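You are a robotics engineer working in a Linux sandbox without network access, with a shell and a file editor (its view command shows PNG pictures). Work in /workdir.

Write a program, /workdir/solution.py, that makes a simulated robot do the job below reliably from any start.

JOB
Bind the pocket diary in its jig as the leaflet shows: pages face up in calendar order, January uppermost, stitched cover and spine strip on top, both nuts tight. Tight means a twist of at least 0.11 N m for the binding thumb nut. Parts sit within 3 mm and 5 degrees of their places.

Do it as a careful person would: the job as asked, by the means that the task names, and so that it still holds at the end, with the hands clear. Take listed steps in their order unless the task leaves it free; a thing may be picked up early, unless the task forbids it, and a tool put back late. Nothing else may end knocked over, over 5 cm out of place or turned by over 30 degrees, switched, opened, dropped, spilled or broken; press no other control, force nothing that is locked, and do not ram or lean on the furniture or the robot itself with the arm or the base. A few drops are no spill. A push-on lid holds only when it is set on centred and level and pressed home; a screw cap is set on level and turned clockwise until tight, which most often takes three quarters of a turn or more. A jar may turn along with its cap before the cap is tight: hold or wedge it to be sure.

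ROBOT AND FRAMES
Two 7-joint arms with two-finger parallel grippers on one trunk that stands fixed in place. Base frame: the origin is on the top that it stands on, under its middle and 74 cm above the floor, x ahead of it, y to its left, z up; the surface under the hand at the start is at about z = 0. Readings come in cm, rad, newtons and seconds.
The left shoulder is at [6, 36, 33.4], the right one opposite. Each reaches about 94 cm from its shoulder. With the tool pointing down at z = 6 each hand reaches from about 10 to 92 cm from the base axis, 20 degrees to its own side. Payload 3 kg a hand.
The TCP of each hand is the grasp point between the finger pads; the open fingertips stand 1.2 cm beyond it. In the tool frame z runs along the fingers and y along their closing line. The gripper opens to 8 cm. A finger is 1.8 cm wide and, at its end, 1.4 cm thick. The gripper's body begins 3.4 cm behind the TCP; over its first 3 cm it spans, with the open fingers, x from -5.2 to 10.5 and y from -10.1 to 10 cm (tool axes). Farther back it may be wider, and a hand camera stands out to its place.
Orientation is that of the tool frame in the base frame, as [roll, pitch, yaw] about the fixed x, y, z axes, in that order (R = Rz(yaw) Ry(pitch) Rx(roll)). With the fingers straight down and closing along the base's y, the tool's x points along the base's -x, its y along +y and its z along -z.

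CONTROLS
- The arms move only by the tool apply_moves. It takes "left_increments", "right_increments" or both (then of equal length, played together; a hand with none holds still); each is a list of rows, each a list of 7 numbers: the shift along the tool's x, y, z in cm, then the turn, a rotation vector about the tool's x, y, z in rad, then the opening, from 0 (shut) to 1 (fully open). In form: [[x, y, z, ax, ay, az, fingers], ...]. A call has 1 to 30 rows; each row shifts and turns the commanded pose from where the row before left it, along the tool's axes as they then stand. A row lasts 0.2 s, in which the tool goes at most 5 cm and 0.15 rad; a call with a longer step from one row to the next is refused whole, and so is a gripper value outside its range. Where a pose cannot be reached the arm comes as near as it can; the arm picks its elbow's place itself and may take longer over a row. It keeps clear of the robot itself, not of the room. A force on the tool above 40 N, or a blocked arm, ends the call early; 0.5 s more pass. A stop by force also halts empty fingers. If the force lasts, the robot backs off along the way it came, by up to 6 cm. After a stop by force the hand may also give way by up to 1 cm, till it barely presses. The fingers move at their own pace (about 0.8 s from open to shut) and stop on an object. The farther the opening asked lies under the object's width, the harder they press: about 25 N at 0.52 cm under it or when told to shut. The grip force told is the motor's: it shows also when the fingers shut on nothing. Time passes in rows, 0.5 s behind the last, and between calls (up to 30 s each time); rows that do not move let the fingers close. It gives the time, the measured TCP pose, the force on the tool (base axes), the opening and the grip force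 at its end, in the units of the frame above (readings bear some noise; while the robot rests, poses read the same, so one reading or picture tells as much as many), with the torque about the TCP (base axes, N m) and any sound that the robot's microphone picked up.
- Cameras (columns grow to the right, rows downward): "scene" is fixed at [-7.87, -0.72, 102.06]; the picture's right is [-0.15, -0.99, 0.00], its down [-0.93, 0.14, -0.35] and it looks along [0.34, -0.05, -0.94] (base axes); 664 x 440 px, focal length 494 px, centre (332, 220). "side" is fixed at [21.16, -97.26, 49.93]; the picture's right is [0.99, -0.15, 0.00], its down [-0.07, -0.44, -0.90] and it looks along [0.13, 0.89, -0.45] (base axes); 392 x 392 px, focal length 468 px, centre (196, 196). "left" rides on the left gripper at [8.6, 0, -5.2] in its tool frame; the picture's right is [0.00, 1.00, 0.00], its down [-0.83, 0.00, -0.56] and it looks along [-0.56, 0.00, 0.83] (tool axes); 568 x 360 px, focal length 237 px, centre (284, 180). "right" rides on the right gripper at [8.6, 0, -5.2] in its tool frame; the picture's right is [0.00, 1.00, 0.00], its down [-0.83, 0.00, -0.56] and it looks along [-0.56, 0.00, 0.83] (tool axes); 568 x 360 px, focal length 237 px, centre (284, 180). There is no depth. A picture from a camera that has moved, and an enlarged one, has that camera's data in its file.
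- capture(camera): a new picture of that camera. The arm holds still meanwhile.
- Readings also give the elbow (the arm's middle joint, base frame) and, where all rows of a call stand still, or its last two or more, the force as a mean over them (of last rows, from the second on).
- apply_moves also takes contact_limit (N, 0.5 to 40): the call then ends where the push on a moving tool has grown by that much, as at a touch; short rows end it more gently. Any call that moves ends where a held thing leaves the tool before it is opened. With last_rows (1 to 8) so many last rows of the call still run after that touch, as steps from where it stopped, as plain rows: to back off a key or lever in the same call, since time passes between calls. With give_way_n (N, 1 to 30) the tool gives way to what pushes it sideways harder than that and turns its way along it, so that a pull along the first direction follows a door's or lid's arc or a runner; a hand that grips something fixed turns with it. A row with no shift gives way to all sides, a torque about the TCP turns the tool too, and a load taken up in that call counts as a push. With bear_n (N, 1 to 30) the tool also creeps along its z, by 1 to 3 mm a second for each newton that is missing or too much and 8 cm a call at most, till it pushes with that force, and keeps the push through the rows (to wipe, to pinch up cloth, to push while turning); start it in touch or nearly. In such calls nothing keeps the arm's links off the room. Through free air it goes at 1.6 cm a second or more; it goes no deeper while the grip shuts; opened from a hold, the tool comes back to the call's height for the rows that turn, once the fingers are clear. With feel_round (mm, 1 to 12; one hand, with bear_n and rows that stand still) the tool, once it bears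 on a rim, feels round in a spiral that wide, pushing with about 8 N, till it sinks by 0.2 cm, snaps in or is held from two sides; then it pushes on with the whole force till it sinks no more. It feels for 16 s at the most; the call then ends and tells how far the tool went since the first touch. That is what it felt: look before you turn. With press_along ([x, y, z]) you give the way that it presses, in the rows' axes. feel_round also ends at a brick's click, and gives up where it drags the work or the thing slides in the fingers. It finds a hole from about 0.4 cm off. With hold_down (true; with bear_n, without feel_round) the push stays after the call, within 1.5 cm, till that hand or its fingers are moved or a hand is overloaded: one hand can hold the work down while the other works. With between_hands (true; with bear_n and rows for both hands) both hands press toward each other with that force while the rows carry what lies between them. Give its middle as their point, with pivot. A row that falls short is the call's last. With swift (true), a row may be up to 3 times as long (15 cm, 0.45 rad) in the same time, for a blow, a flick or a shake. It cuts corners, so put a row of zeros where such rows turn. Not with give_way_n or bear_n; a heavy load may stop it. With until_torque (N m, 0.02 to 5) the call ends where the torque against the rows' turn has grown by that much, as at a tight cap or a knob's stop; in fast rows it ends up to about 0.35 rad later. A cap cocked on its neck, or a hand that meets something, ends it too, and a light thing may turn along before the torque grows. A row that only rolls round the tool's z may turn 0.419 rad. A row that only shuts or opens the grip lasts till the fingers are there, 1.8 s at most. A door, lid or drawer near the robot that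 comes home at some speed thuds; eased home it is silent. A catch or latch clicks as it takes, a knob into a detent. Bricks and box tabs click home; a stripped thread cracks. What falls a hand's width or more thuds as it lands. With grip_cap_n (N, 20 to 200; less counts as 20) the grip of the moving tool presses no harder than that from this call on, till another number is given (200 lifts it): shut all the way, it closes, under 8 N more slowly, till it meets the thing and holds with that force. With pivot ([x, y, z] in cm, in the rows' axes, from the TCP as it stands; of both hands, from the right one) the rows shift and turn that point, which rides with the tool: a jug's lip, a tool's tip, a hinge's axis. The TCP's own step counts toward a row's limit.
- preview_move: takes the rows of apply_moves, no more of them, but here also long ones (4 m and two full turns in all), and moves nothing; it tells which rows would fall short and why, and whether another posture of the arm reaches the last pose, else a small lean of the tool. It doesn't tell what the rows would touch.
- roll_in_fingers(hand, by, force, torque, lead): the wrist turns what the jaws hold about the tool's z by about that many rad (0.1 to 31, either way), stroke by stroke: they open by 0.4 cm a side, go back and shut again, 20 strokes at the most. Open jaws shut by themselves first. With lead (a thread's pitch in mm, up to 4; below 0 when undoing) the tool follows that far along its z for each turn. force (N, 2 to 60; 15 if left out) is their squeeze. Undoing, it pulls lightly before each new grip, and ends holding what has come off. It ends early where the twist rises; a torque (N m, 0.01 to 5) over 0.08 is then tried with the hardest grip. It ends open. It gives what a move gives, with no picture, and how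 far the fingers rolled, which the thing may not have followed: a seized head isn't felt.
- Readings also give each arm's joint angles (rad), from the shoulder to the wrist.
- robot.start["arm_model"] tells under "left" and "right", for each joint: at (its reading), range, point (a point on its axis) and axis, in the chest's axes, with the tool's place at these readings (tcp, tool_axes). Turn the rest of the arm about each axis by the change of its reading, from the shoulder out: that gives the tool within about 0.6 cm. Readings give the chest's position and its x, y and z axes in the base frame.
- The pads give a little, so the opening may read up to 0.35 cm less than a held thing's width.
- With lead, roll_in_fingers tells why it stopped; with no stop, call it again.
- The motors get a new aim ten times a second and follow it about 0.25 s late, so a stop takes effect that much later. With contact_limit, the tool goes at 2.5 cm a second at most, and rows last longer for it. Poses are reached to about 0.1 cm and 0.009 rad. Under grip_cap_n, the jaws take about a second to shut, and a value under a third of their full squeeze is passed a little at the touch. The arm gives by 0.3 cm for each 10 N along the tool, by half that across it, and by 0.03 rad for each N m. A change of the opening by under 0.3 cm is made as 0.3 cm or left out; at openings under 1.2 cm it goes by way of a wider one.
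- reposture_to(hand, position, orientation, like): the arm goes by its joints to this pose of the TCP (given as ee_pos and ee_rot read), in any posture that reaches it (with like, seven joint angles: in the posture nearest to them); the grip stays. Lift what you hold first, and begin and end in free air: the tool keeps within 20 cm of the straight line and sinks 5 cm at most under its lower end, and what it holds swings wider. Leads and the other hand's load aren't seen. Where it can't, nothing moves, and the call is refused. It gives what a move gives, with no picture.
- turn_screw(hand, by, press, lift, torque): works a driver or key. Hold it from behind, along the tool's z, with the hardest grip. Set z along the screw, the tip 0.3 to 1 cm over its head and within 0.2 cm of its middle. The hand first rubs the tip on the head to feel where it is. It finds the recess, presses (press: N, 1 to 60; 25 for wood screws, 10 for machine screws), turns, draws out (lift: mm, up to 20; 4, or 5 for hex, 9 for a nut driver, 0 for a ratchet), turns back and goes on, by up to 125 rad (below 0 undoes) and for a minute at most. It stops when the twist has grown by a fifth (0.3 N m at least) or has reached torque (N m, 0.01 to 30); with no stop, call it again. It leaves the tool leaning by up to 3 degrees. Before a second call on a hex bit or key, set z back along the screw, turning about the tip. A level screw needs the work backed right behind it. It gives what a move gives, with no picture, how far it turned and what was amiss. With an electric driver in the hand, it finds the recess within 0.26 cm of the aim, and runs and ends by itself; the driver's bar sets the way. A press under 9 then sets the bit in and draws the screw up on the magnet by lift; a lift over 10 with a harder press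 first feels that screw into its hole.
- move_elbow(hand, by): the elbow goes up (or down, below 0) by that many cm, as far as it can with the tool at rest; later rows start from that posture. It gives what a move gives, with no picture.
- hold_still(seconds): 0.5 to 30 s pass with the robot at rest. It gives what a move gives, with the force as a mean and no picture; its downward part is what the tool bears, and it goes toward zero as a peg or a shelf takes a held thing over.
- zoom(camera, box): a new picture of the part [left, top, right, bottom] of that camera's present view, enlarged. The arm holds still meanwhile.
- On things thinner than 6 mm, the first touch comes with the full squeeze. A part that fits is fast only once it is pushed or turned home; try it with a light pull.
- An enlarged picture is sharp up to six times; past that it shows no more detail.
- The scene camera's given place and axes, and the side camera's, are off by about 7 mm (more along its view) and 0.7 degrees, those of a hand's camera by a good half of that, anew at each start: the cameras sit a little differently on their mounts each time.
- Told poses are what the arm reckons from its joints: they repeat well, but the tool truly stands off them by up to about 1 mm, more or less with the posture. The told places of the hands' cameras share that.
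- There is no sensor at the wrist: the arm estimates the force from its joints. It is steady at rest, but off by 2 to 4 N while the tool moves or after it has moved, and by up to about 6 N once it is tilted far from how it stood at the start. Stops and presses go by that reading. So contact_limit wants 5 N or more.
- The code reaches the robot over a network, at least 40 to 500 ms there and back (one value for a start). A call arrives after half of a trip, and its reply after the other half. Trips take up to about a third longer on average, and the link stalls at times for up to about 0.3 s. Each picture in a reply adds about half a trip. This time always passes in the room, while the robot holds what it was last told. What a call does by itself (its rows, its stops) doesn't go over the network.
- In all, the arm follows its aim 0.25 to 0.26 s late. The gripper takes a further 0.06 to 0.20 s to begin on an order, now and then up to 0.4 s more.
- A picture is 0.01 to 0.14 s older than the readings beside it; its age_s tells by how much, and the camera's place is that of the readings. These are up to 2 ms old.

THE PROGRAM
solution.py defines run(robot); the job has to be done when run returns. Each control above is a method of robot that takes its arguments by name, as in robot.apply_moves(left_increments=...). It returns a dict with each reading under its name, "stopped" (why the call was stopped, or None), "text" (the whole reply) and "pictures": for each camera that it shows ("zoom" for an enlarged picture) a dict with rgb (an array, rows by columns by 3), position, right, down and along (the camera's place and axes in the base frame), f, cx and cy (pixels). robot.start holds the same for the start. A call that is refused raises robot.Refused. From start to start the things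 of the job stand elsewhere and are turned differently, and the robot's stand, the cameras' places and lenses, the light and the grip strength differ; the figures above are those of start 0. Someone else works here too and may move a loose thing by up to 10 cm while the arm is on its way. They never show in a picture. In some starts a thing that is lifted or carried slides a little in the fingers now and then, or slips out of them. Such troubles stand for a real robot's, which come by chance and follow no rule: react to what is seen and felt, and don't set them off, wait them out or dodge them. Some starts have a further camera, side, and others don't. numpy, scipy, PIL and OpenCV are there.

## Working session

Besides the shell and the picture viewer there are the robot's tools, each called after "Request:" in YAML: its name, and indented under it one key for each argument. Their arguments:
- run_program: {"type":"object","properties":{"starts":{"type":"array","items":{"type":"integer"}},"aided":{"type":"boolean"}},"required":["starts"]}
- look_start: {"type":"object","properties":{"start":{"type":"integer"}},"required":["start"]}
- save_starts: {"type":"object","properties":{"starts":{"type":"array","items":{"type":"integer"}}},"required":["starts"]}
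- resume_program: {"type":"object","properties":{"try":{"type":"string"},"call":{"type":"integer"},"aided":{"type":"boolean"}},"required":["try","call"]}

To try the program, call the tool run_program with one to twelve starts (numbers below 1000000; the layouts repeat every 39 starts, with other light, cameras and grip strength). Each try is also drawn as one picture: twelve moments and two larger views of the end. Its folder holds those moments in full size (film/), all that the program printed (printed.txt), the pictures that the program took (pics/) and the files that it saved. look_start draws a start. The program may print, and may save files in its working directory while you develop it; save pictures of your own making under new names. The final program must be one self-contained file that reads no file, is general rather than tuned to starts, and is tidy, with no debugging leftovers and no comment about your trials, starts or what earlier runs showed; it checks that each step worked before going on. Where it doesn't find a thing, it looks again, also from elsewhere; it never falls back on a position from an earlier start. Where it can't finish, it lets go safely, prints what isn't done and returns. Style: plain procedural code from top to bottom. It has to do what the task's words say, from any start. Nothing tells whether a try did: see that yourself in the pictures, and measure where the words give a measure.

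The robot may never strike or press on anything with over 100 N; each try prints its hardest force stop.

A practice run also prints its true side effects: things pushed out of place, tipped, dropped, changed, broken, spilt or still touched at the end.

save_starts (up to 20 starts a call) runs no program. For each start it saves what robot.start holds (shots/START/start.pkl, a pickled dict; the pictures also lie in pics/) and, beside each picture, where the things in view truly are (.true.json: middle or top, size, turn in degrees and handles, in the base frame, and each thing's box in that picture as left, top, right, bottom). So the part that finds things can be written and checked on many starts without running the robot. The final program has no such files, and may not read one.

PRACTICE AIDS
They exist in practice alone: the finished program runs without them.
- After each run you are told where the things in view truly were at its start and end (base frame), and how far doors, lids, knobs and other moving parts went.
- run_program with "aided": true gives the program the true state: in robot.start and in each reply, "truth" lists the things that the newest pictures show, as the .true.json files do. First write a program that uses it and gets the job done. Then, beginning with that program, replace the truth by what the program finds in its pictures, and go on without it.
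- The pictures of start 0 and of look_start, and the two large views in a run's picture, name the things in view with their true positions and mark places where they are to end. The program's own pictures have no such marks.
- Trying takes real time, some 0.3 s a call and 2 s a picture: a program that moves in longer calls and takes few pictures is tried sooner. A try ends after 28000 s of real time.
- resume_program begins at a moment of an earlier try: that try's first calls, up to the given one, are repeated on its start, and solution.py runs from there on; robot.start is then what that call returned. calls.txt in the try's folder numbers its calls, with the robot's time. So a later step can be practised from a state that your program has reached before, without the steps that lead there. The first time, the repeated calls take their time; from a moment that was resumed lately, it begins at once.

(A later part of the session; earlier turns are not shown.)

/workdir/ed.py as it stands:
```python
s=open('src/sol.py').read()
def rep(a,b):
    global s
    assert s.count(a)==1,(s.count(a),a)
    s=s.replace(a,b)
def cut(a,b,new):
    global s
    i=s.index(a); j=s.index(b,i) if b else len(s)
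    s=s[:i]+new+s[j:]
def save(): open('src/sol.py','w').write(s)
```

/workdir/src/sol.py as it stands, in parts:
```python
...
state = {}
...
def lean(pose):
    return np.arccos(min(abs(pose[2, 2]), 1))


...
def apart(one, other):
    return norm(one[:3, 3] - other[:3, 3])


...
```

```bash
cd /workdir && sed -n 585,1260p src/sol.py
```

```text
    state['maps']['free'] = state['maps']['mat']
    state['leaflet'] = find_fixture('leaflet', (60, 0), 40)


# ---------------------------------------------------------------- picking up and setting down

def open_width(name):
    return SIZES[name][1] + (1.3 if name in NUTS else 2.1)


def is_astray(name, pose):
    """Whether a flat part lies neither level on its rest nor on the mat, so that anything may be under it."""
    return name in ORDER and min(abs(pose[2, 3] - height) for height in (0, LIES_AT[name])) + lean(pose) > .005


def grip_on(name, yaw, tilt, offset, shallow=False):
    """The tool's pose in a thing's frame. The fingertips reach a little under a flat part unless the grip is
    shallow, and they stay above a nut's base."""
    leaning = shift(.5 * np.sin(tilt), ry=tilt) @ DOWN
    tips, body = (-carry(leaning, points)[:, 2].min() for points in (finger_points(0), BODY))
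    under = -.05 if shallow else (.3 if name == 'spine strip' else .45) + .4 * abs(np.sin(tilt))
    height = max(tips + .2, body + .12) if name in NUTS else tips - under
    return shift(offset, 0, height, rz=yaw) @ leaning


def grip_at(name, pose, choice):
    return pose @ grip_on(name, *choice[1:4], is_astray(name, pose))


def goal_of(name, jig):
    """Where a part is to end, given where the jig is seen."""
    below = ORDER[:ORDER.index(name)]
    return jig @ state['seat'] @ shift(0, POSTS[0, 1] * (name == 'spine strip'), BED + sum(SIZES[n][2] for n in below))


def way_in(pose):
    return [pose @ shift(z=-back) for back in (7.5 / np.cos(lean(pose)), 3, 0)]


def grip_cost(name, pose, hand, yaw, tilt, offset, direct):
    """Upright, central grips are best, and direct ones, with which the hand can also put the thing in its place,
    or turn a fallen nut over. The diary should not hide the thing, nor anything lie under the fingers."""
    grip = grip_on(name, yaw, tilt, offset, is_astray(name, pose))
    at, top = pose @ grip, STACK_TOP if direct and name == 'nut' else state['top']
    cost = 2 * abs(tilt) + .3 * abs(offset) + .15 * abs(stance(hand, at)[3]) + (0 if direct else 2.5)
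    cost += 5 * abs(np.sin(yaw)) * (name in ORDER or name == 'lying nut')
    if direct and name == 'nut' and not 36 < norm(state['jig'][:2, 3] - BASES[hand]) < 72:
        return np.inf
    if direct and name in ORDER:
        cost += strain(hand, level(goal_of(name, state['jig']), POST_TIP - 1) @ grip, SIZES[name][1], top)
    tips = carry(at, finger_points(open_width(name)))
    if name in NUTS:
        cost += 4 * beneath('wood', tips).mean()
    elif is_astray(name, pose) and pose[2, 3] < 2.2:
        cost += 8 * (1 - beneath('wood', tips) - beneath('mat', tips)).clip(0).mean()
    hidden = gap(np.linspace(carry(at, [8.6, 0, -6]), pose[:3, 3] + [0, 0, .8], 15), [diary_box(top)]) < .7
    return cost + hidden + max(strain(hand, between, open_width(name), top) for between in way_in(at))


def grips(name):
    """The ways to take a thing: hand, yaw, tilt, offset along it, and whether that is direct."""
    around, along = range(0, 360, 15), [0, 180]
    direct, other = {
        **dict.fromkeys(['nut', 'propped nut'], [(around, [0], [0]), (around, TILTS, [0])]),
        'lying nut': [([0], [0, -12, -20], [0]), (around, TILTS, [0])],
        'upturned nut': [(around, [-28], [0]), (around, TILTS, [0])],
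        'back cover': [(along, [0], [0])] * 2,
    }.get(name, [(along, TILTS, [0, -1.5, 1.5]), (along + [-22, 22, 158, 202], TILTS, [0, -2, 2, -3.6, 3.6])])
    return [choice for kind, (yaws, tilts, offsets) in [(True, direct), (False, other)]
            for choice in product(SIDE, np.radians(yaws), np.radians(tilts), offsets, [kind])]


def is_handy(name, pose, effort=1):
    """Whether a hand could take a thing from here with a direct grip that costs no more than this effort."""
    direct = [choice for choice in grips(name) if choice[-1]]
    return any(grip_cost(name, pose, *choice) < effort + 2 * abs(choice[2]) * (name in NUTS) for choice in direct)


def choose_grip(name, pose, choices, failed):
    """Take up the hand with the best grip that has room, reaches the thing and can take it on from there.
    Gives that grip, or None."""
    costs = {choice: grip_cost(name, pose, *choice) for choice in choices}
    for choice, other in product(costs, failed):
        costs[choice] += (choice == other) + 2 * np.cos(choice[1] - other[1]) ** 2
    while min(costs.values()) < np.inf:
        choice = min(costs, key=lambda choice: costs[choice] + .5 * (choice[0] != state['hand']))
        costs[choice] = np.inf
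        hand, way = choice[0], way_in(grip_at(name, pose, choice))
        onward = route(hand, way[0], way[0])[:1]
        if name in ORDER and choice[-1]:
            goal, grip = goal_of(name, state['jig']), inv(pose) @ way[-1]
            onward = route(hand, way[0], level(goal, LANE_HEIGHT - 1) @ grip) + [goal @ grip]
        use(hand)
        if reachable(*way, way[0], *onward):
            return choice
    return None


def holding(name):
    leeway = .6 if name in NUTS[1:] else .2 if name in ORDER[:-1] else .3
    return state['opening'] == 0 and abs(width() - SIZES[name][1] + .05) < leeway


def close_on(name, at):
    """Go down to a grip, or nearly, if the fingertips meet what the thing lies on, and shut the fingers."""
    if not move(at @ shift(z=-1), at, step=.2, contact_limit=6):
        raise_by(.1)
        if apart(tool(), at) > .9:
            return False
    fingers(0)
    return holding(name)


def find_near(view, name, pose):
    """A thing's pose in a hand's picture, where it was expected or else near by, at whatever height; or None."""
    eye = camera_of(view)[:3, 3]
    for within, height in product([3, 14], dict.fromkeys([pose[2, 3], 0, 2, 4])):
        guess = spot(view, name, height, pose[:2, 3], within) if height < eye[2] - 5 else None
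        if guess is not None:
            turn = heading(pose) - heading(guess)
            found = locate([view], name, guess @ shift(rz=turn if name in NUTS else np.pi * (np.cos(turn) < 0)))
            if found is not None:
                return found
    return None


def is_wedged(name, pose, failed):
    """Whether a fallen flat part leans on something, lies on the mat with no room for the fingers beside it,
    or has escaped several grips."""
    room = beneath('free', carry(pose @ grip_on(name, 0, 0, 0), finger_points(open_width(name)))).mean()
    on_mat, leaning = pose[2, 3] < .3, pose[2, 3] < BED and abs(pose[2, 1]) > .12
    return leaning or on_mat and room < .6 or (on_mat or is_astray(name, pose)) and len(failed) > 1


def pushes(name, pose):
    """The ways to push a fallen part: where the fingertips start, with x along the push, and how far they go."""
    for side, skew, aside in product(range(4), np.radians(range(-20, 21, 5)), np.arange(-2, 2.1, .5)):
        behind = SIZES[name][side % 2] / 2 + 2
        for far in range(5, 24, 3):
            yield level(pose, 0) @ shift(rz=side * np.pi / 2) @ shift(-behind, aside, rz=skew), far


def hindrance(name, pose, start, far):
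    """How much lies in the way of a push, for the fingertips and for the part, and hems the part in at its end."""
    way, half = start[:3, 0] * far, np.divide(SIZES[name][:2], 2)
    spread = np.array([[x, y, 0] for x in np.linspace(-1, 1, 11) for y in np.linspace(-1, 1, 7)])
    fingertips = carry(start, spread * [far / 2 + 1.4, 1.2, 0]) + way / 2
    crossed = np.vstack([carry(pose, spread * [*half, 0]) + way * share for share in np.linspace(0, 1, 8)])
    around = carry(pose, spread * [*half + [0, 2], 0]) + way
    taken = [1 - beneath('free', points).mean() for points in (fingertips, crossed, around)]
    if taken[0] > .12:
        return np.inf
    askew = abs(carry(inv(start), pose[:3, 3])[1])
    cramped = max(0, *[26 - norm((pose[:3, 3] + way)[:2] - base) for base in BASES.values()])
    return np.dot(taken, [3 * far, .4 * far, 12]) + .03 * far + .6 * askew + .5 * cramped


def plan_push(name, pose):
    """Take up a hand that has room to push a fallen part toward the bare mat.
    Gives the hand's poses before and after the first stretch of that way, or None."""
    ways = sorted([(hindrance(name, pose, *push), *push) for push in pushes(name, pose)], key=lambda way: way[0])
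    for _, start, far in [way for way in ways[:60] if way[0] < np.inf]:
        plans = []
        for hand, yaw, tilt in product(SIDE, np.radians([0, 90, 180, 270]), np.radians([0, -12, 15, -20, 28])):
            grip = grip_on(name, yaw, tilt, 0, True)
            poses = [start @ shift(x, 0, .1) @ grip for x in np.linspace(0, min(far, 9), 4)]
            plans.append((max(strain(hand, at, 0, state['top']) for at in poses) + 2 * abs(tilt), hand, poses))
        for cost, hand, poses in sorted(plans, key=lambda plan: plan[0])[:4]:
            if cost < 2:
                use(hand)
                if reachable(shift(z=8) @ poses[0], *poses, shift(z=8) @ poses[-1]):
                    return poses[0], poses[-1]
    return None


def push_clear(name, pose, start, end):
    """Push a fallen part with the shut fingertips, if it lies as expected. Gives where it lies then, or None."""
    state['opening'] = 0
    arrived = travel(shift(z=8) @ start)
    seen = find_near(look(), name, pose)
    if seen is None or apart(seen, pose) > 1.5:
        return seen
    if arrived and move(shift(z=3) @ start, contact_limit=8):
        if not move(start, step=.3, contact_limit=5):
            raise_by(.15)
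        move(shift(*(end - start)[:3, 3]) @ tool(), step=.5, contact_limit=9)
        pose = shift(*(tool() - start)[:2, 3]) @ pose
        move(shift(*(start - end)[:3, 3] * .5 / apart(start, end)) @ tool())
    raise_by(LANE_HEIGHT + 3 - tool()[2, 3])
    return find_near(look(), name, level(pose, 0))


def pick(name, pose, choices=None):
    """Look closely at a thing and lift it, noting its pose in the tool's frame. Gives where it lay, or None.
    A flat part that is wedged in among other things is pushed clear first."""
    failed = []
    for _ in range(10):
        choice = choose_grip(name, pose, choices or grips(name), failed)
        stuck = name in ORDER and not choices and (not choice or is_wedged(name, pose, failed))
        push = plan_push(name, pose) if stuck else None
        if push:
            pose, failed = push_clear(name, pose, *push), []
            if pose is None:
                return None
            continue
        if not choice:
            return None
        use(choice[0])
        state['opening'] = open_width(name)
        if not travel(way_in(grip_at(name, pose, choice))[0]):
            failed.append(choice)
            continue
        views = [look()]
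        if name in NUTS:
            hide_posts(views[0])
        planned, pose = pose, find_near(views[0], name, pose)
        if pose is None:
            return None
        if apart(pose, planned) > 2 or np.cos(heading(pose) - heading(planned)) < .95 \
                or is_astray(name, pose) and norm((pose - planned)[2] * [5, 5, 0, 1]) > .6:
            continue
        move(way_in(grip_at(name, pose, choice))[1], contact_limit=8)
        views.append(look())
        planned, pose = pose, locate(views, name, pose)
        if pose is None:
            pose = planned
        elif close_on(name, grip_at(name, pose, choice)):
            lay = pose
            if name in ORDER:
                squared = pose @ shift(choice[3], rz=np.arctan(np.tan(choice[1]))) @ shift(-choice[3])
                lay, _ = refine([look()], name, squared, (.3, .3, 0, 0, 0, .05))
            state.update(load=name, held=inv(tool()) @ lay, direct=choice[-1])
            raise_by(1)
            move(way_in(grip_at(name, pose, choice))[0])
            if holding(name):
                return lay
        failed.append(choice)
        fingers(open_width(name))
        move(way_in(grip_at(name, pose, choice))[0])
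        name = 'propped nut' if name in NUTS else name
    return None


def hide_posts(view):
    """Keep the brass posts and the nuts on them from being taken for a loose thing."""
    for post in POSTS:
        hide(view, block(2.3, 2.3, POST_TIP + .7, state['top']), state['jig'] @ shift(*post))


def resting_place(view, pose):
    """What seems to lie at this pose may rest nearer to the camera, on the diary or on the jig's base."""
    eye, seen = camera_of(view)[:3, 3], carry(pose, [0, 0, .5])
    for height, half in [(min(state['top'], STACK_TOP - .4), (5.4, 2.9)), (1, np.divide(SIZES['jig'][:2], 2))]:
        point = eye + (seen - eye) * (eye[2] - height - .5) / (eye[2] - seen[2])
        if np.all(abs(carry(inv(state['jig']), point)[:2]) < half):
            return shift(*point[:2], height, rz=heading(pose))
    return pose


def search(view, name, *area):
    """Where a thing lies loose in a picture, or None; the next search of that picture passes over it."""
    hide(view, block(30, 44, 0) + [15, 0, 0], state['leaflet'] @ shift(-2, ry=-1.1))
    if name in NUTS:
        hide_posts(view)
    pose = spot(view, name, LIES_AT[name], *area)
    if pose is None:
        return None
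    hide(view, block(*np.add(SIZES[name], .5)), pose)
    return resting_place(view, pose)


def how_nut_rests(view, pose):
    """Tell from above whether a nut on the bare mat stands upright, lies on its side or shows its hole.
    Any other nut counts as propped. Gives that name and the nut's pose."""
    if view['name'] != 'scene' or pose[2, 3] > 0 or beneath('wood', carry(pose, lathe([(1.5, 0)]))).max() > .3:
        return 'propped nut', pose
    park()
    view = look('scene', pose[:3, 3], 6)
    fits = [(name, *refine([view], name, pose @ shift(rz=yaw), (.5, .5, 0, 0, 0, .15), (20, 10, 5, 3)))
            for name, yaw in [('nut', 0), *product(['lying nut'], np.radians(range(0, 360, 30)))]]
    name, pose, share = max(fits, key=lambda fitted: max(fitted[2] + .1, .78) if fitted[0] == 'nut' else fitted[2])
    hole, face = shades(view, pose, [lathe([(radius, 1.25)]) for radius in (.1, .5)]).mean(1)
    return 'upturned nut' if name == 'nut' and hole < .55 * face else name, pose


def fetch(name, choices=None):
    """Find a thing and pick it up. Gives where it lay."""
    for view in table_views():
        pose = search(view, name)
        if pose is not None:
            lay = pick(*how_nut_rests(view, pose)) if name == 'nut' else pick(name, pose, choices)
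            if lay is not None:
                return lay
    raise Trouble(f'the {name} was not found or could not be picked up')


def free_places():
    """Poses on the bare mat for the held thing, with room to lay it down and take it again; the handiest first."""
    name, held = state['load'], state['held']
    free = (state['maps']['mat'] * from_above(state['survey'], 0)[1] > .5).astype(np.uint8)
    room = cv2.distanceTransform(free, cv2.DIST_L2, 5)[::8, ::8] * CELL
    places = [place for place in GRID[::8, ::8][room > max(SIZES[name][0] / 2 + 1.5, 4)]
              if 17 < place[0] < 51 and min(norm(place - base) for base in BASES.values()) > 30]
< truncated lines 304-308 >
...   at = shift(z=above) @ pose @ inv(held)
        if strain(state['hand'], at, open_width(name), state['top']) < .6 * effort and is_handy(name, pose, effort):
            yield pose


def set_down():
    """Lay the held thing on a free spot of the mat; gives that place."""
    name = state['load']
    for pose in free_places():
        at = pose @ inv(state['held'])
        above = shift(z=7.5) @ at
        if reachable(above, at) and travel(above) and move(shift(z=2.5) @ at):
            move(shift(z=-1) @ at, step=.2, contact_limit=5)
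            raise_by(.05)
            fingers(open_width(name))
            move(above)
            hide(state['survey'], block(*SIZES[name]), pose)
            return pose
    raise Trouble(f'there is no free place for the {name}')


def take(name):
    """Pick up a thing, and take it again from the mat until the grip suits its place.
    A fallen nut is turned over by setting it down with the hand leaning the other way."""
    lay = fetch(name)
    for _ in range(10):
        if state['load'] != name:
            if state['direct'] and state['load'] != 'propped nut':
                state.update(load=name, held=inv(grip_on(name, 0, np.radians(53), 0)))
            set_down()
            lay = None
        elif state['direct'] and (name in ORDER or abs(lay[2, 3]) < .01 and abs(state['held'][2, 3] - 1.4) < .25):
            return
        else:
            lay = pick(name, set_down())
        if lay is None:
            survey()
            lay = fetch(name)
    raise Trouble(f'the {name} could not be gripped well')


# ---------------------------------------------------------------- stacking

def see_jig(view):
    jig, share = refine([view], 'jig', state['jig'], (.15, .15, .1, 0, 0, .003), (10, 5, 3))
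    return jig if share > .4 else state['jig']


def see_held(view, name):
    """Take the held part's pose in the tool's frame from a picture. Tells whether it is still there."""
    looks = 'held strip' if name == 'spine strip' else name
    for reaches in [(10, 5, 3), (60, 40, 20, 10, 5, 3)]:
        pose, share = refine([view], looks, view['tool'] @ state['held'], (1, .1, .5, .02, .2, .01), reaches)
        if share > .6 and holding(name):
            state['held'] = inv(view['tool']) @ pose
            return True
    return False


def line_up(name, rim, nudge):
    """Bring the held part over its place step by step, judging part and jig from the same picture each time."""
    for step, above in enumerate([1.2, .7, .4, .4, .4, .4, .4]):
        view = look()
        if not see_held(view, name):
            return False
        part = view['tool'] @ state['held']
        hide(view, block(*np.add(SIZES[name], .2), -.1), part)
        target = level(goal_of(name, see_jig(view)), rim + above) @ shift(*nudge)
        if step > 2 and norm((carry(part, POSTS) - carry(target, POSTS))[:, :2], axis=1).max() < .06:
            break
        move(target @ inv(state['held']), step=.5)
    return True


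def thread(name):
    """Lower the held part onto the posts, or the back cover into the jig, and let go once it is in."""
    rim = WALL_TOP if name == 'back cover' else POST_TIP
    goal = goal_of(name, state['jig'])
    if not travel(level(goal, LANE_HEIGHT - 1) @ inv(state['held'])):
        return
    for nudge in [(0, 0), (0, 0), (.15, 0), (-.15, 0), (0, .1), (0, -.1)]:
        if not line_up(name, rim, nudge):
            return
        start, held = tool(), state['held']
        tips = carry(start, finger_points(width()))[:, 2].min()
        drop = ((start @ held)[2, 3] - BED + .1) if name == 'back cover' else tips - goal[2, 3] - .15
        while drop > 0 and clearance(shift(z=-drop) @ start, width(), state['top']) < .25:
            drop -= .1
        move(shift(z=-drop) @ start, step=.25, contact_limit=7)
        seen = see_held(look(), name)
        now = tool() @ state['held']
        if seen and carry(now, POSTS)[:, 2].max() < rim - .3 and lean(now) < .1 and apart(held, state['held']) < .4:
            break
        move(shift(z=1.5) @ start, step=1)
    else:
        raise_by(LANE_HEIGHT - tool()[2, 3])
        return
    fingers(SIZES[name][1] + 1.2)
    raise_by(LANE_HEIGHT - tool()[2, 3])


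def is_seated(name):
    """Look whether a part lies in its place, and if so note anew where the posts stand."""
    over = frame([*state['jig'][:2, 3], LANE_HEIGHT], tool()[:3, :3])
    if apart(over, tool()) > 4:
        travel(over)
    view = look()
    jig = see_jig(view)
    goal = goal_of(name, jig)
    pose, share = refine([view], name, goal, (.15, .15, .3, .03, .03, .02), (10, 5, 3))
    if share < .5 or apart(pose, goal) > .3 or lean(pose) > .05:
        return False
    state['top'] = (goal - jig)[2, 3] + SIZES[name][2]
    posts, share = refine([view], 'posts', jig @ state['seat'], (.05, .05, 0, 0, 0, .005), (5, 3))
    if share > .4:
        state['seat'] = inv(jig) @ posts
    return True


def find_standing_cover(view):
    """If the back cover stands on its spine edge and shows its dark outside, the place on the mat under its top edge,
    with y along its posts; else None."""
    guess = spot(view, 'standing cover', 0, state['jig'][:2, 3], 22)
    if guess is None:
        return None
    pose, share = refine([view], 'standing cover', guess, (1, 1, .2, .1, .02, .1), (30, 20, 10, 5, 3))
    away = carry(inv(pose), camera_of(view)[:3, 3])[1] > 0
    return level(pose @ shift(z=5), 0) @ shift(rz=np.pi * away) if share > .45 else None


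def lay_cover_flat():
    """If the back cover has fallen onto its edge, carry it to the bare mat and tip it onto its back with a finger."""
    for _ in range(3):
        travel(in_lane(*state['jig'][:2, 3], 26, heading(tool() @ DOWN)))
        pose = find_standing_cover(look())
        if pose is None:
            return
        state['opening'] = 4
        for at in [pose @ shift(z=5, rz=yaw) @ DOWN for yaw in (0, np.pi)]:
            if strain(state['hand'], at, 4, BED) < 3 and reachable(*way_in(at)):
                if travel(way_in(at)[0]) and move(at, contact_limit=6):
                    fingers(0)
                    state.update(load='back cover', held=inv(tool()) @ pose @ shift(y=-2.9))
                    raise_by(7.5)
                    flat = set_down()
                    move(*[flat @ shift(y=y) @ inv(state['held']) for y in (0, -9)], step=1, contact_limit=8)
                    raise_by(7.5)
                break


def stack(name):
    for _ in range(6):
        take(name)
        thread(name)
        if holding(name):
            set_down()
        elif is_seated(name):
            return
        elif name == 'back cover':
            lay_cover_flat()
    raise Trouble(f'the {name} did not go into its place')


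# ---------------------------------------------------------------- nuts

def over_post(post, height, turn):
    """The upright tool over a post, turned by this much from the middle of the wrist's range."""
    return shift(*post[:2, 3], height, rz=middle_yaw(state['hand'], post) + turn) @ DOWN


def nuts_near(place, within):
    """The loose nuts that the last survey shows about a place."""
    view = dict(state['survey'], clear=state['survey']['clear'].copy())
    poses = [search(view, 'nut', place, within) for _ in POSTS]
    return [pose for pose in poses if pose is not None]


def move_nuts_clear():
    """Take nuts that the finished diary would shut in to handier places."""
    for pose in nuts_near(state['jig'][:2, 3], 22):
        if not is_handy('nut', pose) and pick(*how_nut_rests(state['survey'], pose)) is not None:
            set_down()


def sweep(nut):
    """Push a nut away from the working arm's base, by a free way over the mat, with the far end of the held strip."""
    hand, name = state['hand'], state['load']
    tip = shift(rz=np.pi * (state['held'][2, 0] > 0)) @ shift(-SIZES[name][0] / 2)
    out = nut[:2, 3] - BASES[hand]
    for skew, side in product([.2, 0], [1, -1]):
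        way = shift(*nut[:2, 3], rz=np.arctan2(out[1], out[0]) - side * skew)
        poses = [way @ shift(x, side * y, z, ry=-.15) @ inv(state['held'] @ tip)
                 for x, y, z in [(2, -2.3, 4), (.5, -2.3, .3), (-1, -2.3, .3), (-1, 9, .3)]]
        free = beneath('wood', carry(way, [[x, side * y, 0] for x in (-.7, .7) for y in range(2, 12)])).max() < .4
        if free and max(strain(hand, pose, width(), state['top']) for pose in poses) < 3 and reachable(*poses):
            if travel(poses[0]) and move(*poses[1:3], step=.3, contact_limit=7) and see_held(look(), name) \
                    and (tool() @ state['held'] @ tip)[2, 3] < .8:
                move(poses[3], step=.5, contact_limit=7)
            raise_by(4)
            return


def sweep_nuts_clear():
    """Use the spine strip to bring nuts into reach that lie too near an arm's base for any grip."""
    name = 'spine strip'
    for hand, _ in product(SIDE, range(3)):
        for nut in nuts_near(BASES[hand], 12)[:1]:
            survey()
            try:
                fetch(name, [(hand, yaw, np.radians(48), 2.3 * np.cos(yaw), False) for yaw in (0, np.pi)])
            except Trouble:
                survey()
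                return
            sweep(nut)
            if holding(name):
                set_down()
            survey()


def is_upright(view, nut):
    """Whether a held nut ripples with its knurl where its side should be, and less where its dome should be."""
    facing = frame(nut[:3, 3], view['tool'][:3, :3] @ np.diag([1, -1, -1]))
    arcs = [[[[x - y * y / 2, y, z] for y in np.linspace(-reach, reach, 40)] for z in heights]
            for x, reach, heights in [(.87, .5, (.4, .55, .7)), (-.3, .35, (1.15, 1.2, 1.25))]]
    lines = np.log([shades(view, facing, arc).mean(0) + 4 for arc in arcs])
    side, dome = abs(lines - uniform_filter1d(lines, 7)).mean(1)
    return side > dome


def start_nut(post):
    """Feel the held nut onto a post's thread. Gives the post's pose, or None if the nut has slid or does not enter."""
    base = state['held'][:3, 3] * [1, 0, 1]
    if not travel(over_post(post, POST_TIP + 3, STROKE / 2)):
        return None
    view = look(zoom_on=carry(tool(), [0, 0, 1.8]))
    seen, share = refine([view], 'nut', view['tool'] @ state['held'], (.3, .3, 0, 0, 0, 0))
    slid = norm(seen[:3, 3] - carry(view['tool'], base))
    if not holding('nut') or share < .2 or slid > .4 or not is_upright(view, seen):
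        return None
    hide(view, block(1.9, 1.9, 1.3, -.05), seen)
    post, _ = refine([view], 'post', post, (.1, .1, 0, 0, 0, 0), (10, 5, 3))
    still = [[0] * 7] * 12
    for _ in range(2):
        for above in (.7, .35):
            move(shift(*carry(post, [0, 0, POST_TIP + above]) - carry(tool(), base)) @ tool(), step=.5)
        if not holding('nut'):
            return None
        play(still, bear_n=5)
        least = .27
        if POST_TIP - carry(tool(), base)[2] < least:
            least = 0 if 'it sank' in play(still, bear_n=5, feel_round=3)['text'] else .15
        *aside, sunk = carry(post, [0, 0, POST_TIP]) - carry(tool(), base)
        if least < sunk < .65 and norm(aside) < .55:
            move(shift(*aside) @ tool(), step=.2)
            fingers(3)
            return post
    raise_by(LANE_HEIGHT - tool()[2, 3])
    return None


def roll_to(turn):
    """Turn the upright tool about its own axis till it stands this far from the middle of the wrist's range."""
    angle = stance(state['hand'], tool())[3] - middle_yaw(state['hand'], tool()) - turn
    count = int(abs(angle) / .4) + 1
    play([[0, 0, 0, 0, 0, angle / count, state['opening'] / 8]] * count)


def around_nut(post):
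    """Bring the open fingers round the nut on a post, with the wrist wound back for a stroke."""
    roll_to(STROKE / 2)
    move(over_post(post, STACK_TOP + 1.42, STROKE / 2), step=.5)


def screw_down(post):
    """Run the nut down its post in long clockwise strokes. Tells whether the fingers found it every time."""
    for _ in range(10):
        around_nut(post)
        fingers(0)
        found = holding('nut')
        if found:
            roll_to(-STROKE / 2)
        fingers(3)
        if not found:
            break
    raise_by(LANE_HEIGHT - tool()[2, 3])
    return found


def nut_is_down(post):
    goal = post @ shift(z=STACK_TOP)
    pose, share = refine([look(zoom_on=goal[:3, 3])], 'nut', goal, (.1, .1, .5, 0, 0, 0))
    return share > .25 and abs(pose[2, 3] - STACK_TOP) < .3


def fasten(index):
    """Screw a nut down on a post. Gives the hand that did it and the post's pose."""
    for _ in range(6):
        take('nut')
        post = start_nut(level(state['jig'] @ state['seat'] @ shift(*POSTS[index]), 0))
        if post is not None and screw_down(post):
            return state['hand'], post
        if holding('nut'):
            set_down()
        survey()
    raise Trouble('a nut did not go onto its post')


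def tighten(hand, post):
    """Twist a nut with the hardest grip. Tells whether it is down and has withstood the twist asked for twice."""
    use(hand)
    state['opening'] = 3
    if not travel(over_post(post, LANE_HEIGHT, STROKE / 2)):
        return False
    withstood = 0
    for _ in range(6):
        around_nut(post)
        reply = call('roll_in_fingers', hand=hand, by=3, force=60, torque=TIGHT, lead=.8)
        withstood += 'rose to the torque' in reply['text']
        fingers(3)
        if withstood == 2:
            break
    raise_by(LANE_HEIGHT - tool()[2, 3])
    return withstood == 2 and nut_is_down(post)


# ---------------------------------------------------------------- the job

def withdraw():
    """Put down whatever is held and take the hand away."""
    if state['hand'] and state['load'] and holding(state['load']):
        try:
            set_down()
        except Trouble:
            raise_by(-tool()[2, 3], step=.5, contact_limit=5)
            fingers(open_width(state['load']))
    park()


def run(robot):
    state.update(robot=robot, reading=robot.start, hand=None, load=None, opening=8, top=BED, seat=np.eye(4),
                 mat={}, maps={}, wide={}, mount=dict.fromkeys(['scene', *SIDE], np.eye(4)))
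    missing = [*ORDER, 'two tight nuts']
    try:
        set_up()
        for name in ORDER:
            if name == ORDER[1]:
                move_nuts_clear()
            if name == ORDER[-1]:
                sweep_nuts_clear()
            stack(name)
            missing.remove(name)
        survey()
        nuts = [fasten(index) for index in range(len(POSTS))]
        if not all([tighten(hand, post) for hand, post in reversed(nuts)]):
            raise Trouble('a nut is not known to be down and tight')
        print('The diary is bound and both nuts are tight.')
    except (Trouble, robot.Refused) as trouble:
        print(f"Not finished: {trouble}. The diary still lacks: {', '.join(missing)}.")
    try:
        withdraw()
    except (Trouble, robot.Refused) as trouble:
        print(f'The hand was not taken away: {trouble}.')
```

```bash
cd /workdir && cp src/sol.py src/sol_v3.py && python3 - <<'E'
exec(open('ed.py').read())
rep('''    """Look whether a part lies in its place, and if so note anew where the posts stand."""
''','''    """Look whether a part lies in its place, and if so note anew where the posts stand.
    One that has slipped from the shut fingers may lean on the posts, so more of its outline has to match."""
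''')
rep("    if share < .5 or apart(pose, goal) > .3 or lean(pose) > .05:\n","    if share < (.5 if state['opening'] else .76) or apart(pose, goal) > .3 or lean(pose) > .05:\n")
save()
E
diff src/sol_v3.py src/sol.py; awk 'length>120' src/sol.py | wc -l; cp src/sol.py solution.py; python3 -m py_compile solution.py && python3 -m pyflakes solution.py; sed -n 323,447p src/sol.py; cat exp/drop2.py
```

```text
994c994,995
<     """Look whether a part lies in its place, and if so note anew where the posts stand."""
---
>     """Look whether a part lies in its place, and if so note anew where the posts stand.
>     One that has slipped from the shut fingers may lean on the posts, so more of its outline has to match."""
1002c1003
<     if share < .5 or apart(pose, goal) > .3 or lean(pose) > .05:
---
>     if share < (.5 if state['opening'] else .76) or apart(pose, goal) > .3 or lean(pose) > .05:
0
# ---------------------------------------------------------------- moving

def call(control, **arguments):
    state['reading'] = getattr(state['robot'], control)(**arguments)
    return state['reading']


def play(rows, **options):
    return call('apply_moves', **{f"{state['hand']}_increments": rows}, **options)


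def reading(name):
    return state['reading'][f"{state['hand']}_{name}"]


def tool():
    return frame(reading('ee_pos'), Rotation.from_euler('xyz', reading('ee_rot')).as_matrix())


def width():
    return reading('width')


def rows_through(poses, step, turn):
    rows = []
    for start, end in zip(poses, poses[1:]):
        twist = Rotation.from_matrix(start[:3, :3].T @ end[:3, :3]).as_rotvec()
        count = int(max(apart(start, end) / step, norm(twist) / turn)) + 1
        for k in range(count):
            axes = start[:3, :3] @ Rotation.from_rotvec(twist * k / count).as_matrix()
            rows.append([*axes.T @ (end[:3, 3] - start[:3, 3]) / count, *twist / count, state['opening'] / 8])
    return np.array(rows).tolist()


def move(*poses, step=4., turn=.14, **options):
    """Take the working hand through these poses; tells whether it got there without being stopped."""
    rows = rows_through([tool(), *poses], step, turn)
    for first in range(0, len(rows), 30):
        reply = play(rows[first:first + 30], **options)
        if reply['stopped'] or 'out of reach' in reply['text']:
            return False
    return True


def raise_by(height, **options):
    return move(shift(z=height) @ tool(), **options)


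def fingers(opening):
    state['opening'] = opening
    play([[0, 0, 0, 0, 0, 0, opening / 8]])


def middle_yaw(hand, pose):
    """The upright tool's yaw at this place with the wrist in the middle of its range."""
    out = pose[:2, 3] - BASES[hand]
    return np.arctan2(out[1], out[0]) - SIDE[hand] * np.pi / 4


def stance(hand, pose):
    """A tool pose as position, yaw within the wrist's range, and lean."""
    middle = middle_yaw(hand, pose)
    yaw = middle + (heading(pose @ DOWN) - middle + np.pi) % (2 * np.pi) - np.pi
    return np.r_[pose[:3, 3], yaw, Rotation.from_matrix((shift(rz=-yaw) @ pose @ DOWN)[:3, :3]).as_rotvec()[:2]]


def in_lane(x, y, z, yaw, roll=0., pitch=0.):
    """The nearest tool pose in the free lane between the robot and the leaflet, above all the work."""
    least = max(28, *[base[0] + np.sqrt(max(31 ** 2 - (y - base[1]) ** 2, 0)) for base in BASES.values()])
    return shift(np.clip(x, least, 41), y, max(z, LANE_HEIGHT), rz=yaw) @ shift(rx=roll, ry=pitch) @ DOWN


def route(hand, start, end):
    first, last = stance(hand, start), stance(hand, end)
    count = int(max(abs(last[1] - first[1]) / 14, abs(last[3] - first[3]) / 1.2)) + 2
    return [in_lane(*between) for between in np.linspace(first, last, count)] + [end]


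def travel(pose):
    return move(*route(state['hand'], tool(), pose))


def reachable(*poses):
    """Whether the working hand can travel to the first of these poses and go on through the others."""
    hand = state['hand']
    rows = rows_through([tool(), *route(hand, tool(), poses[0]), *poses[1:]], 100, 3)
    try:
        return 'every row is in reach' in state['robot'].preview_move(**{f'{hand}_increments': rows})['text']
    except state['robot'].Refused:
        return False


def swing_to(pose, joints):
    reply = call('reposture_to', hand=state['hand'], position=pose[:3, 3].tolist(), like=joints,
                 orientation=Rotation.from_matrix(pose[:3, :3]).as_euler('xyz').tolist())
    if reply['stopped']:
        raise Trouble(f"the {state['hand']} arm was stopped")


def ready_pose():
    return shift(40, 36 * SIDE[state['hand']], 20) @ DOWN


def park():
    """Swing the working arm out to its side, out of the other arm's and the scene camera's way."""
    hand = state['hand']
    if hand is None:
        return
    if not travel(ready_pose()):
        move(shift(*in_lane(*tool()[:2, 3], 0, 0)[:2, 3], 22) @ frame([0, 0, 0], tool()[:3, :3]))
        if tool()[2, 3] < LANE_HEIGHT - 1:
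            raise Trouble(f'the {hand} arm is stuck')
        swing_to(ready_pose(), READY_JOINTS)
    swing_to(shift(5, 86 * SIDE[hand], 35, rz=1.55 * SIDE[hand]) @ DOWN, PARKED_JOINTS)
    state['hand'] = None


def use(hand):
    """Make this the working hand, its arm in a posture with the elbow straight up."""
    if hand != state['hand'] or abs(reading('joint angles')[2]) > 1:
        park()
        state['hand'] = hand
        swing_to(ready_pose(), READY_JOINTS)




# ---- development: drop every flat part once on its way
_thread0 = thread
_dropped = set()
_close0 = close_on
def close_on(name, at):
    ok = _close0(name, at)
    _D['miss'] = 0 if ok else _D.get('miss', 0) + 1
    if _D['miss'] >= MISSES: fingers(open_width(name)); raise_by(8); raise SystemError('misses')
    return ok
MISSES = 7
def thread(name):
    rng = np.random.default_rng(int(abs(state['jig'][1, 3] * 1e4)) + len(_dropped) + len(name))
    if name in _dropped or (name == 'back cover' and rng.random() < .7):
        _dropped.add(name)
        return _thread0(name)
    _dropped.add(name)
    goal = goal_of(name, state['jig'])
    rows = rows_through([tool(), *route(state['hand'], tool(), level(goal, LANE_HEIGHT - 1) @ inv(state['held']))], 4., .14)
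    P = [tool()]
    for r in rows: P.append(P[-1] @ shift(*r[:6]))
    s = np.cumsum([apart(a, b) for a, b in zip(P, P[1:])])
    k = int(np.searchsorted(s, s[-1] - rng.uniform(0, min(s[-1], 6))))
    k = max(k + int(rng.random() < .5), 0); rows += [[0.] * 7 for _ in range(4)]
    for r in rows[k:]: r[6] = open_width(name) / 8
    rows = rows[:k + 4]
    for f in range(0, len(rows), 30): play(rows[f:f + 30])
    fingers(0)
    look('scene'); T = _D['truth']; look(); T = T + _D['truth']
    t = [t for t in T if name in t['name']]
    j = state['jig'][:2, 3]
    _p('DROP', name, _s(tool()), *([np.array(t[0]['centre'][:2]) - j, t[0]['foot_top_z'], 'yaw', t[0]['yaw'] + 90, 'tilt', t[0]['tilt']] if t else []))
def survey_stop(*a): raise SystemError('stacked')
fasten = survey_stop
def sweep_nuts_clear(): pass
def move_nuts_clear(): pass
_call0 = call
def call(*a, **k):
    if state['reading']['clock'] > 720: raise SystemError('time')
    return _call0(*a, **k)
python3.13: No module named pyflakes
```

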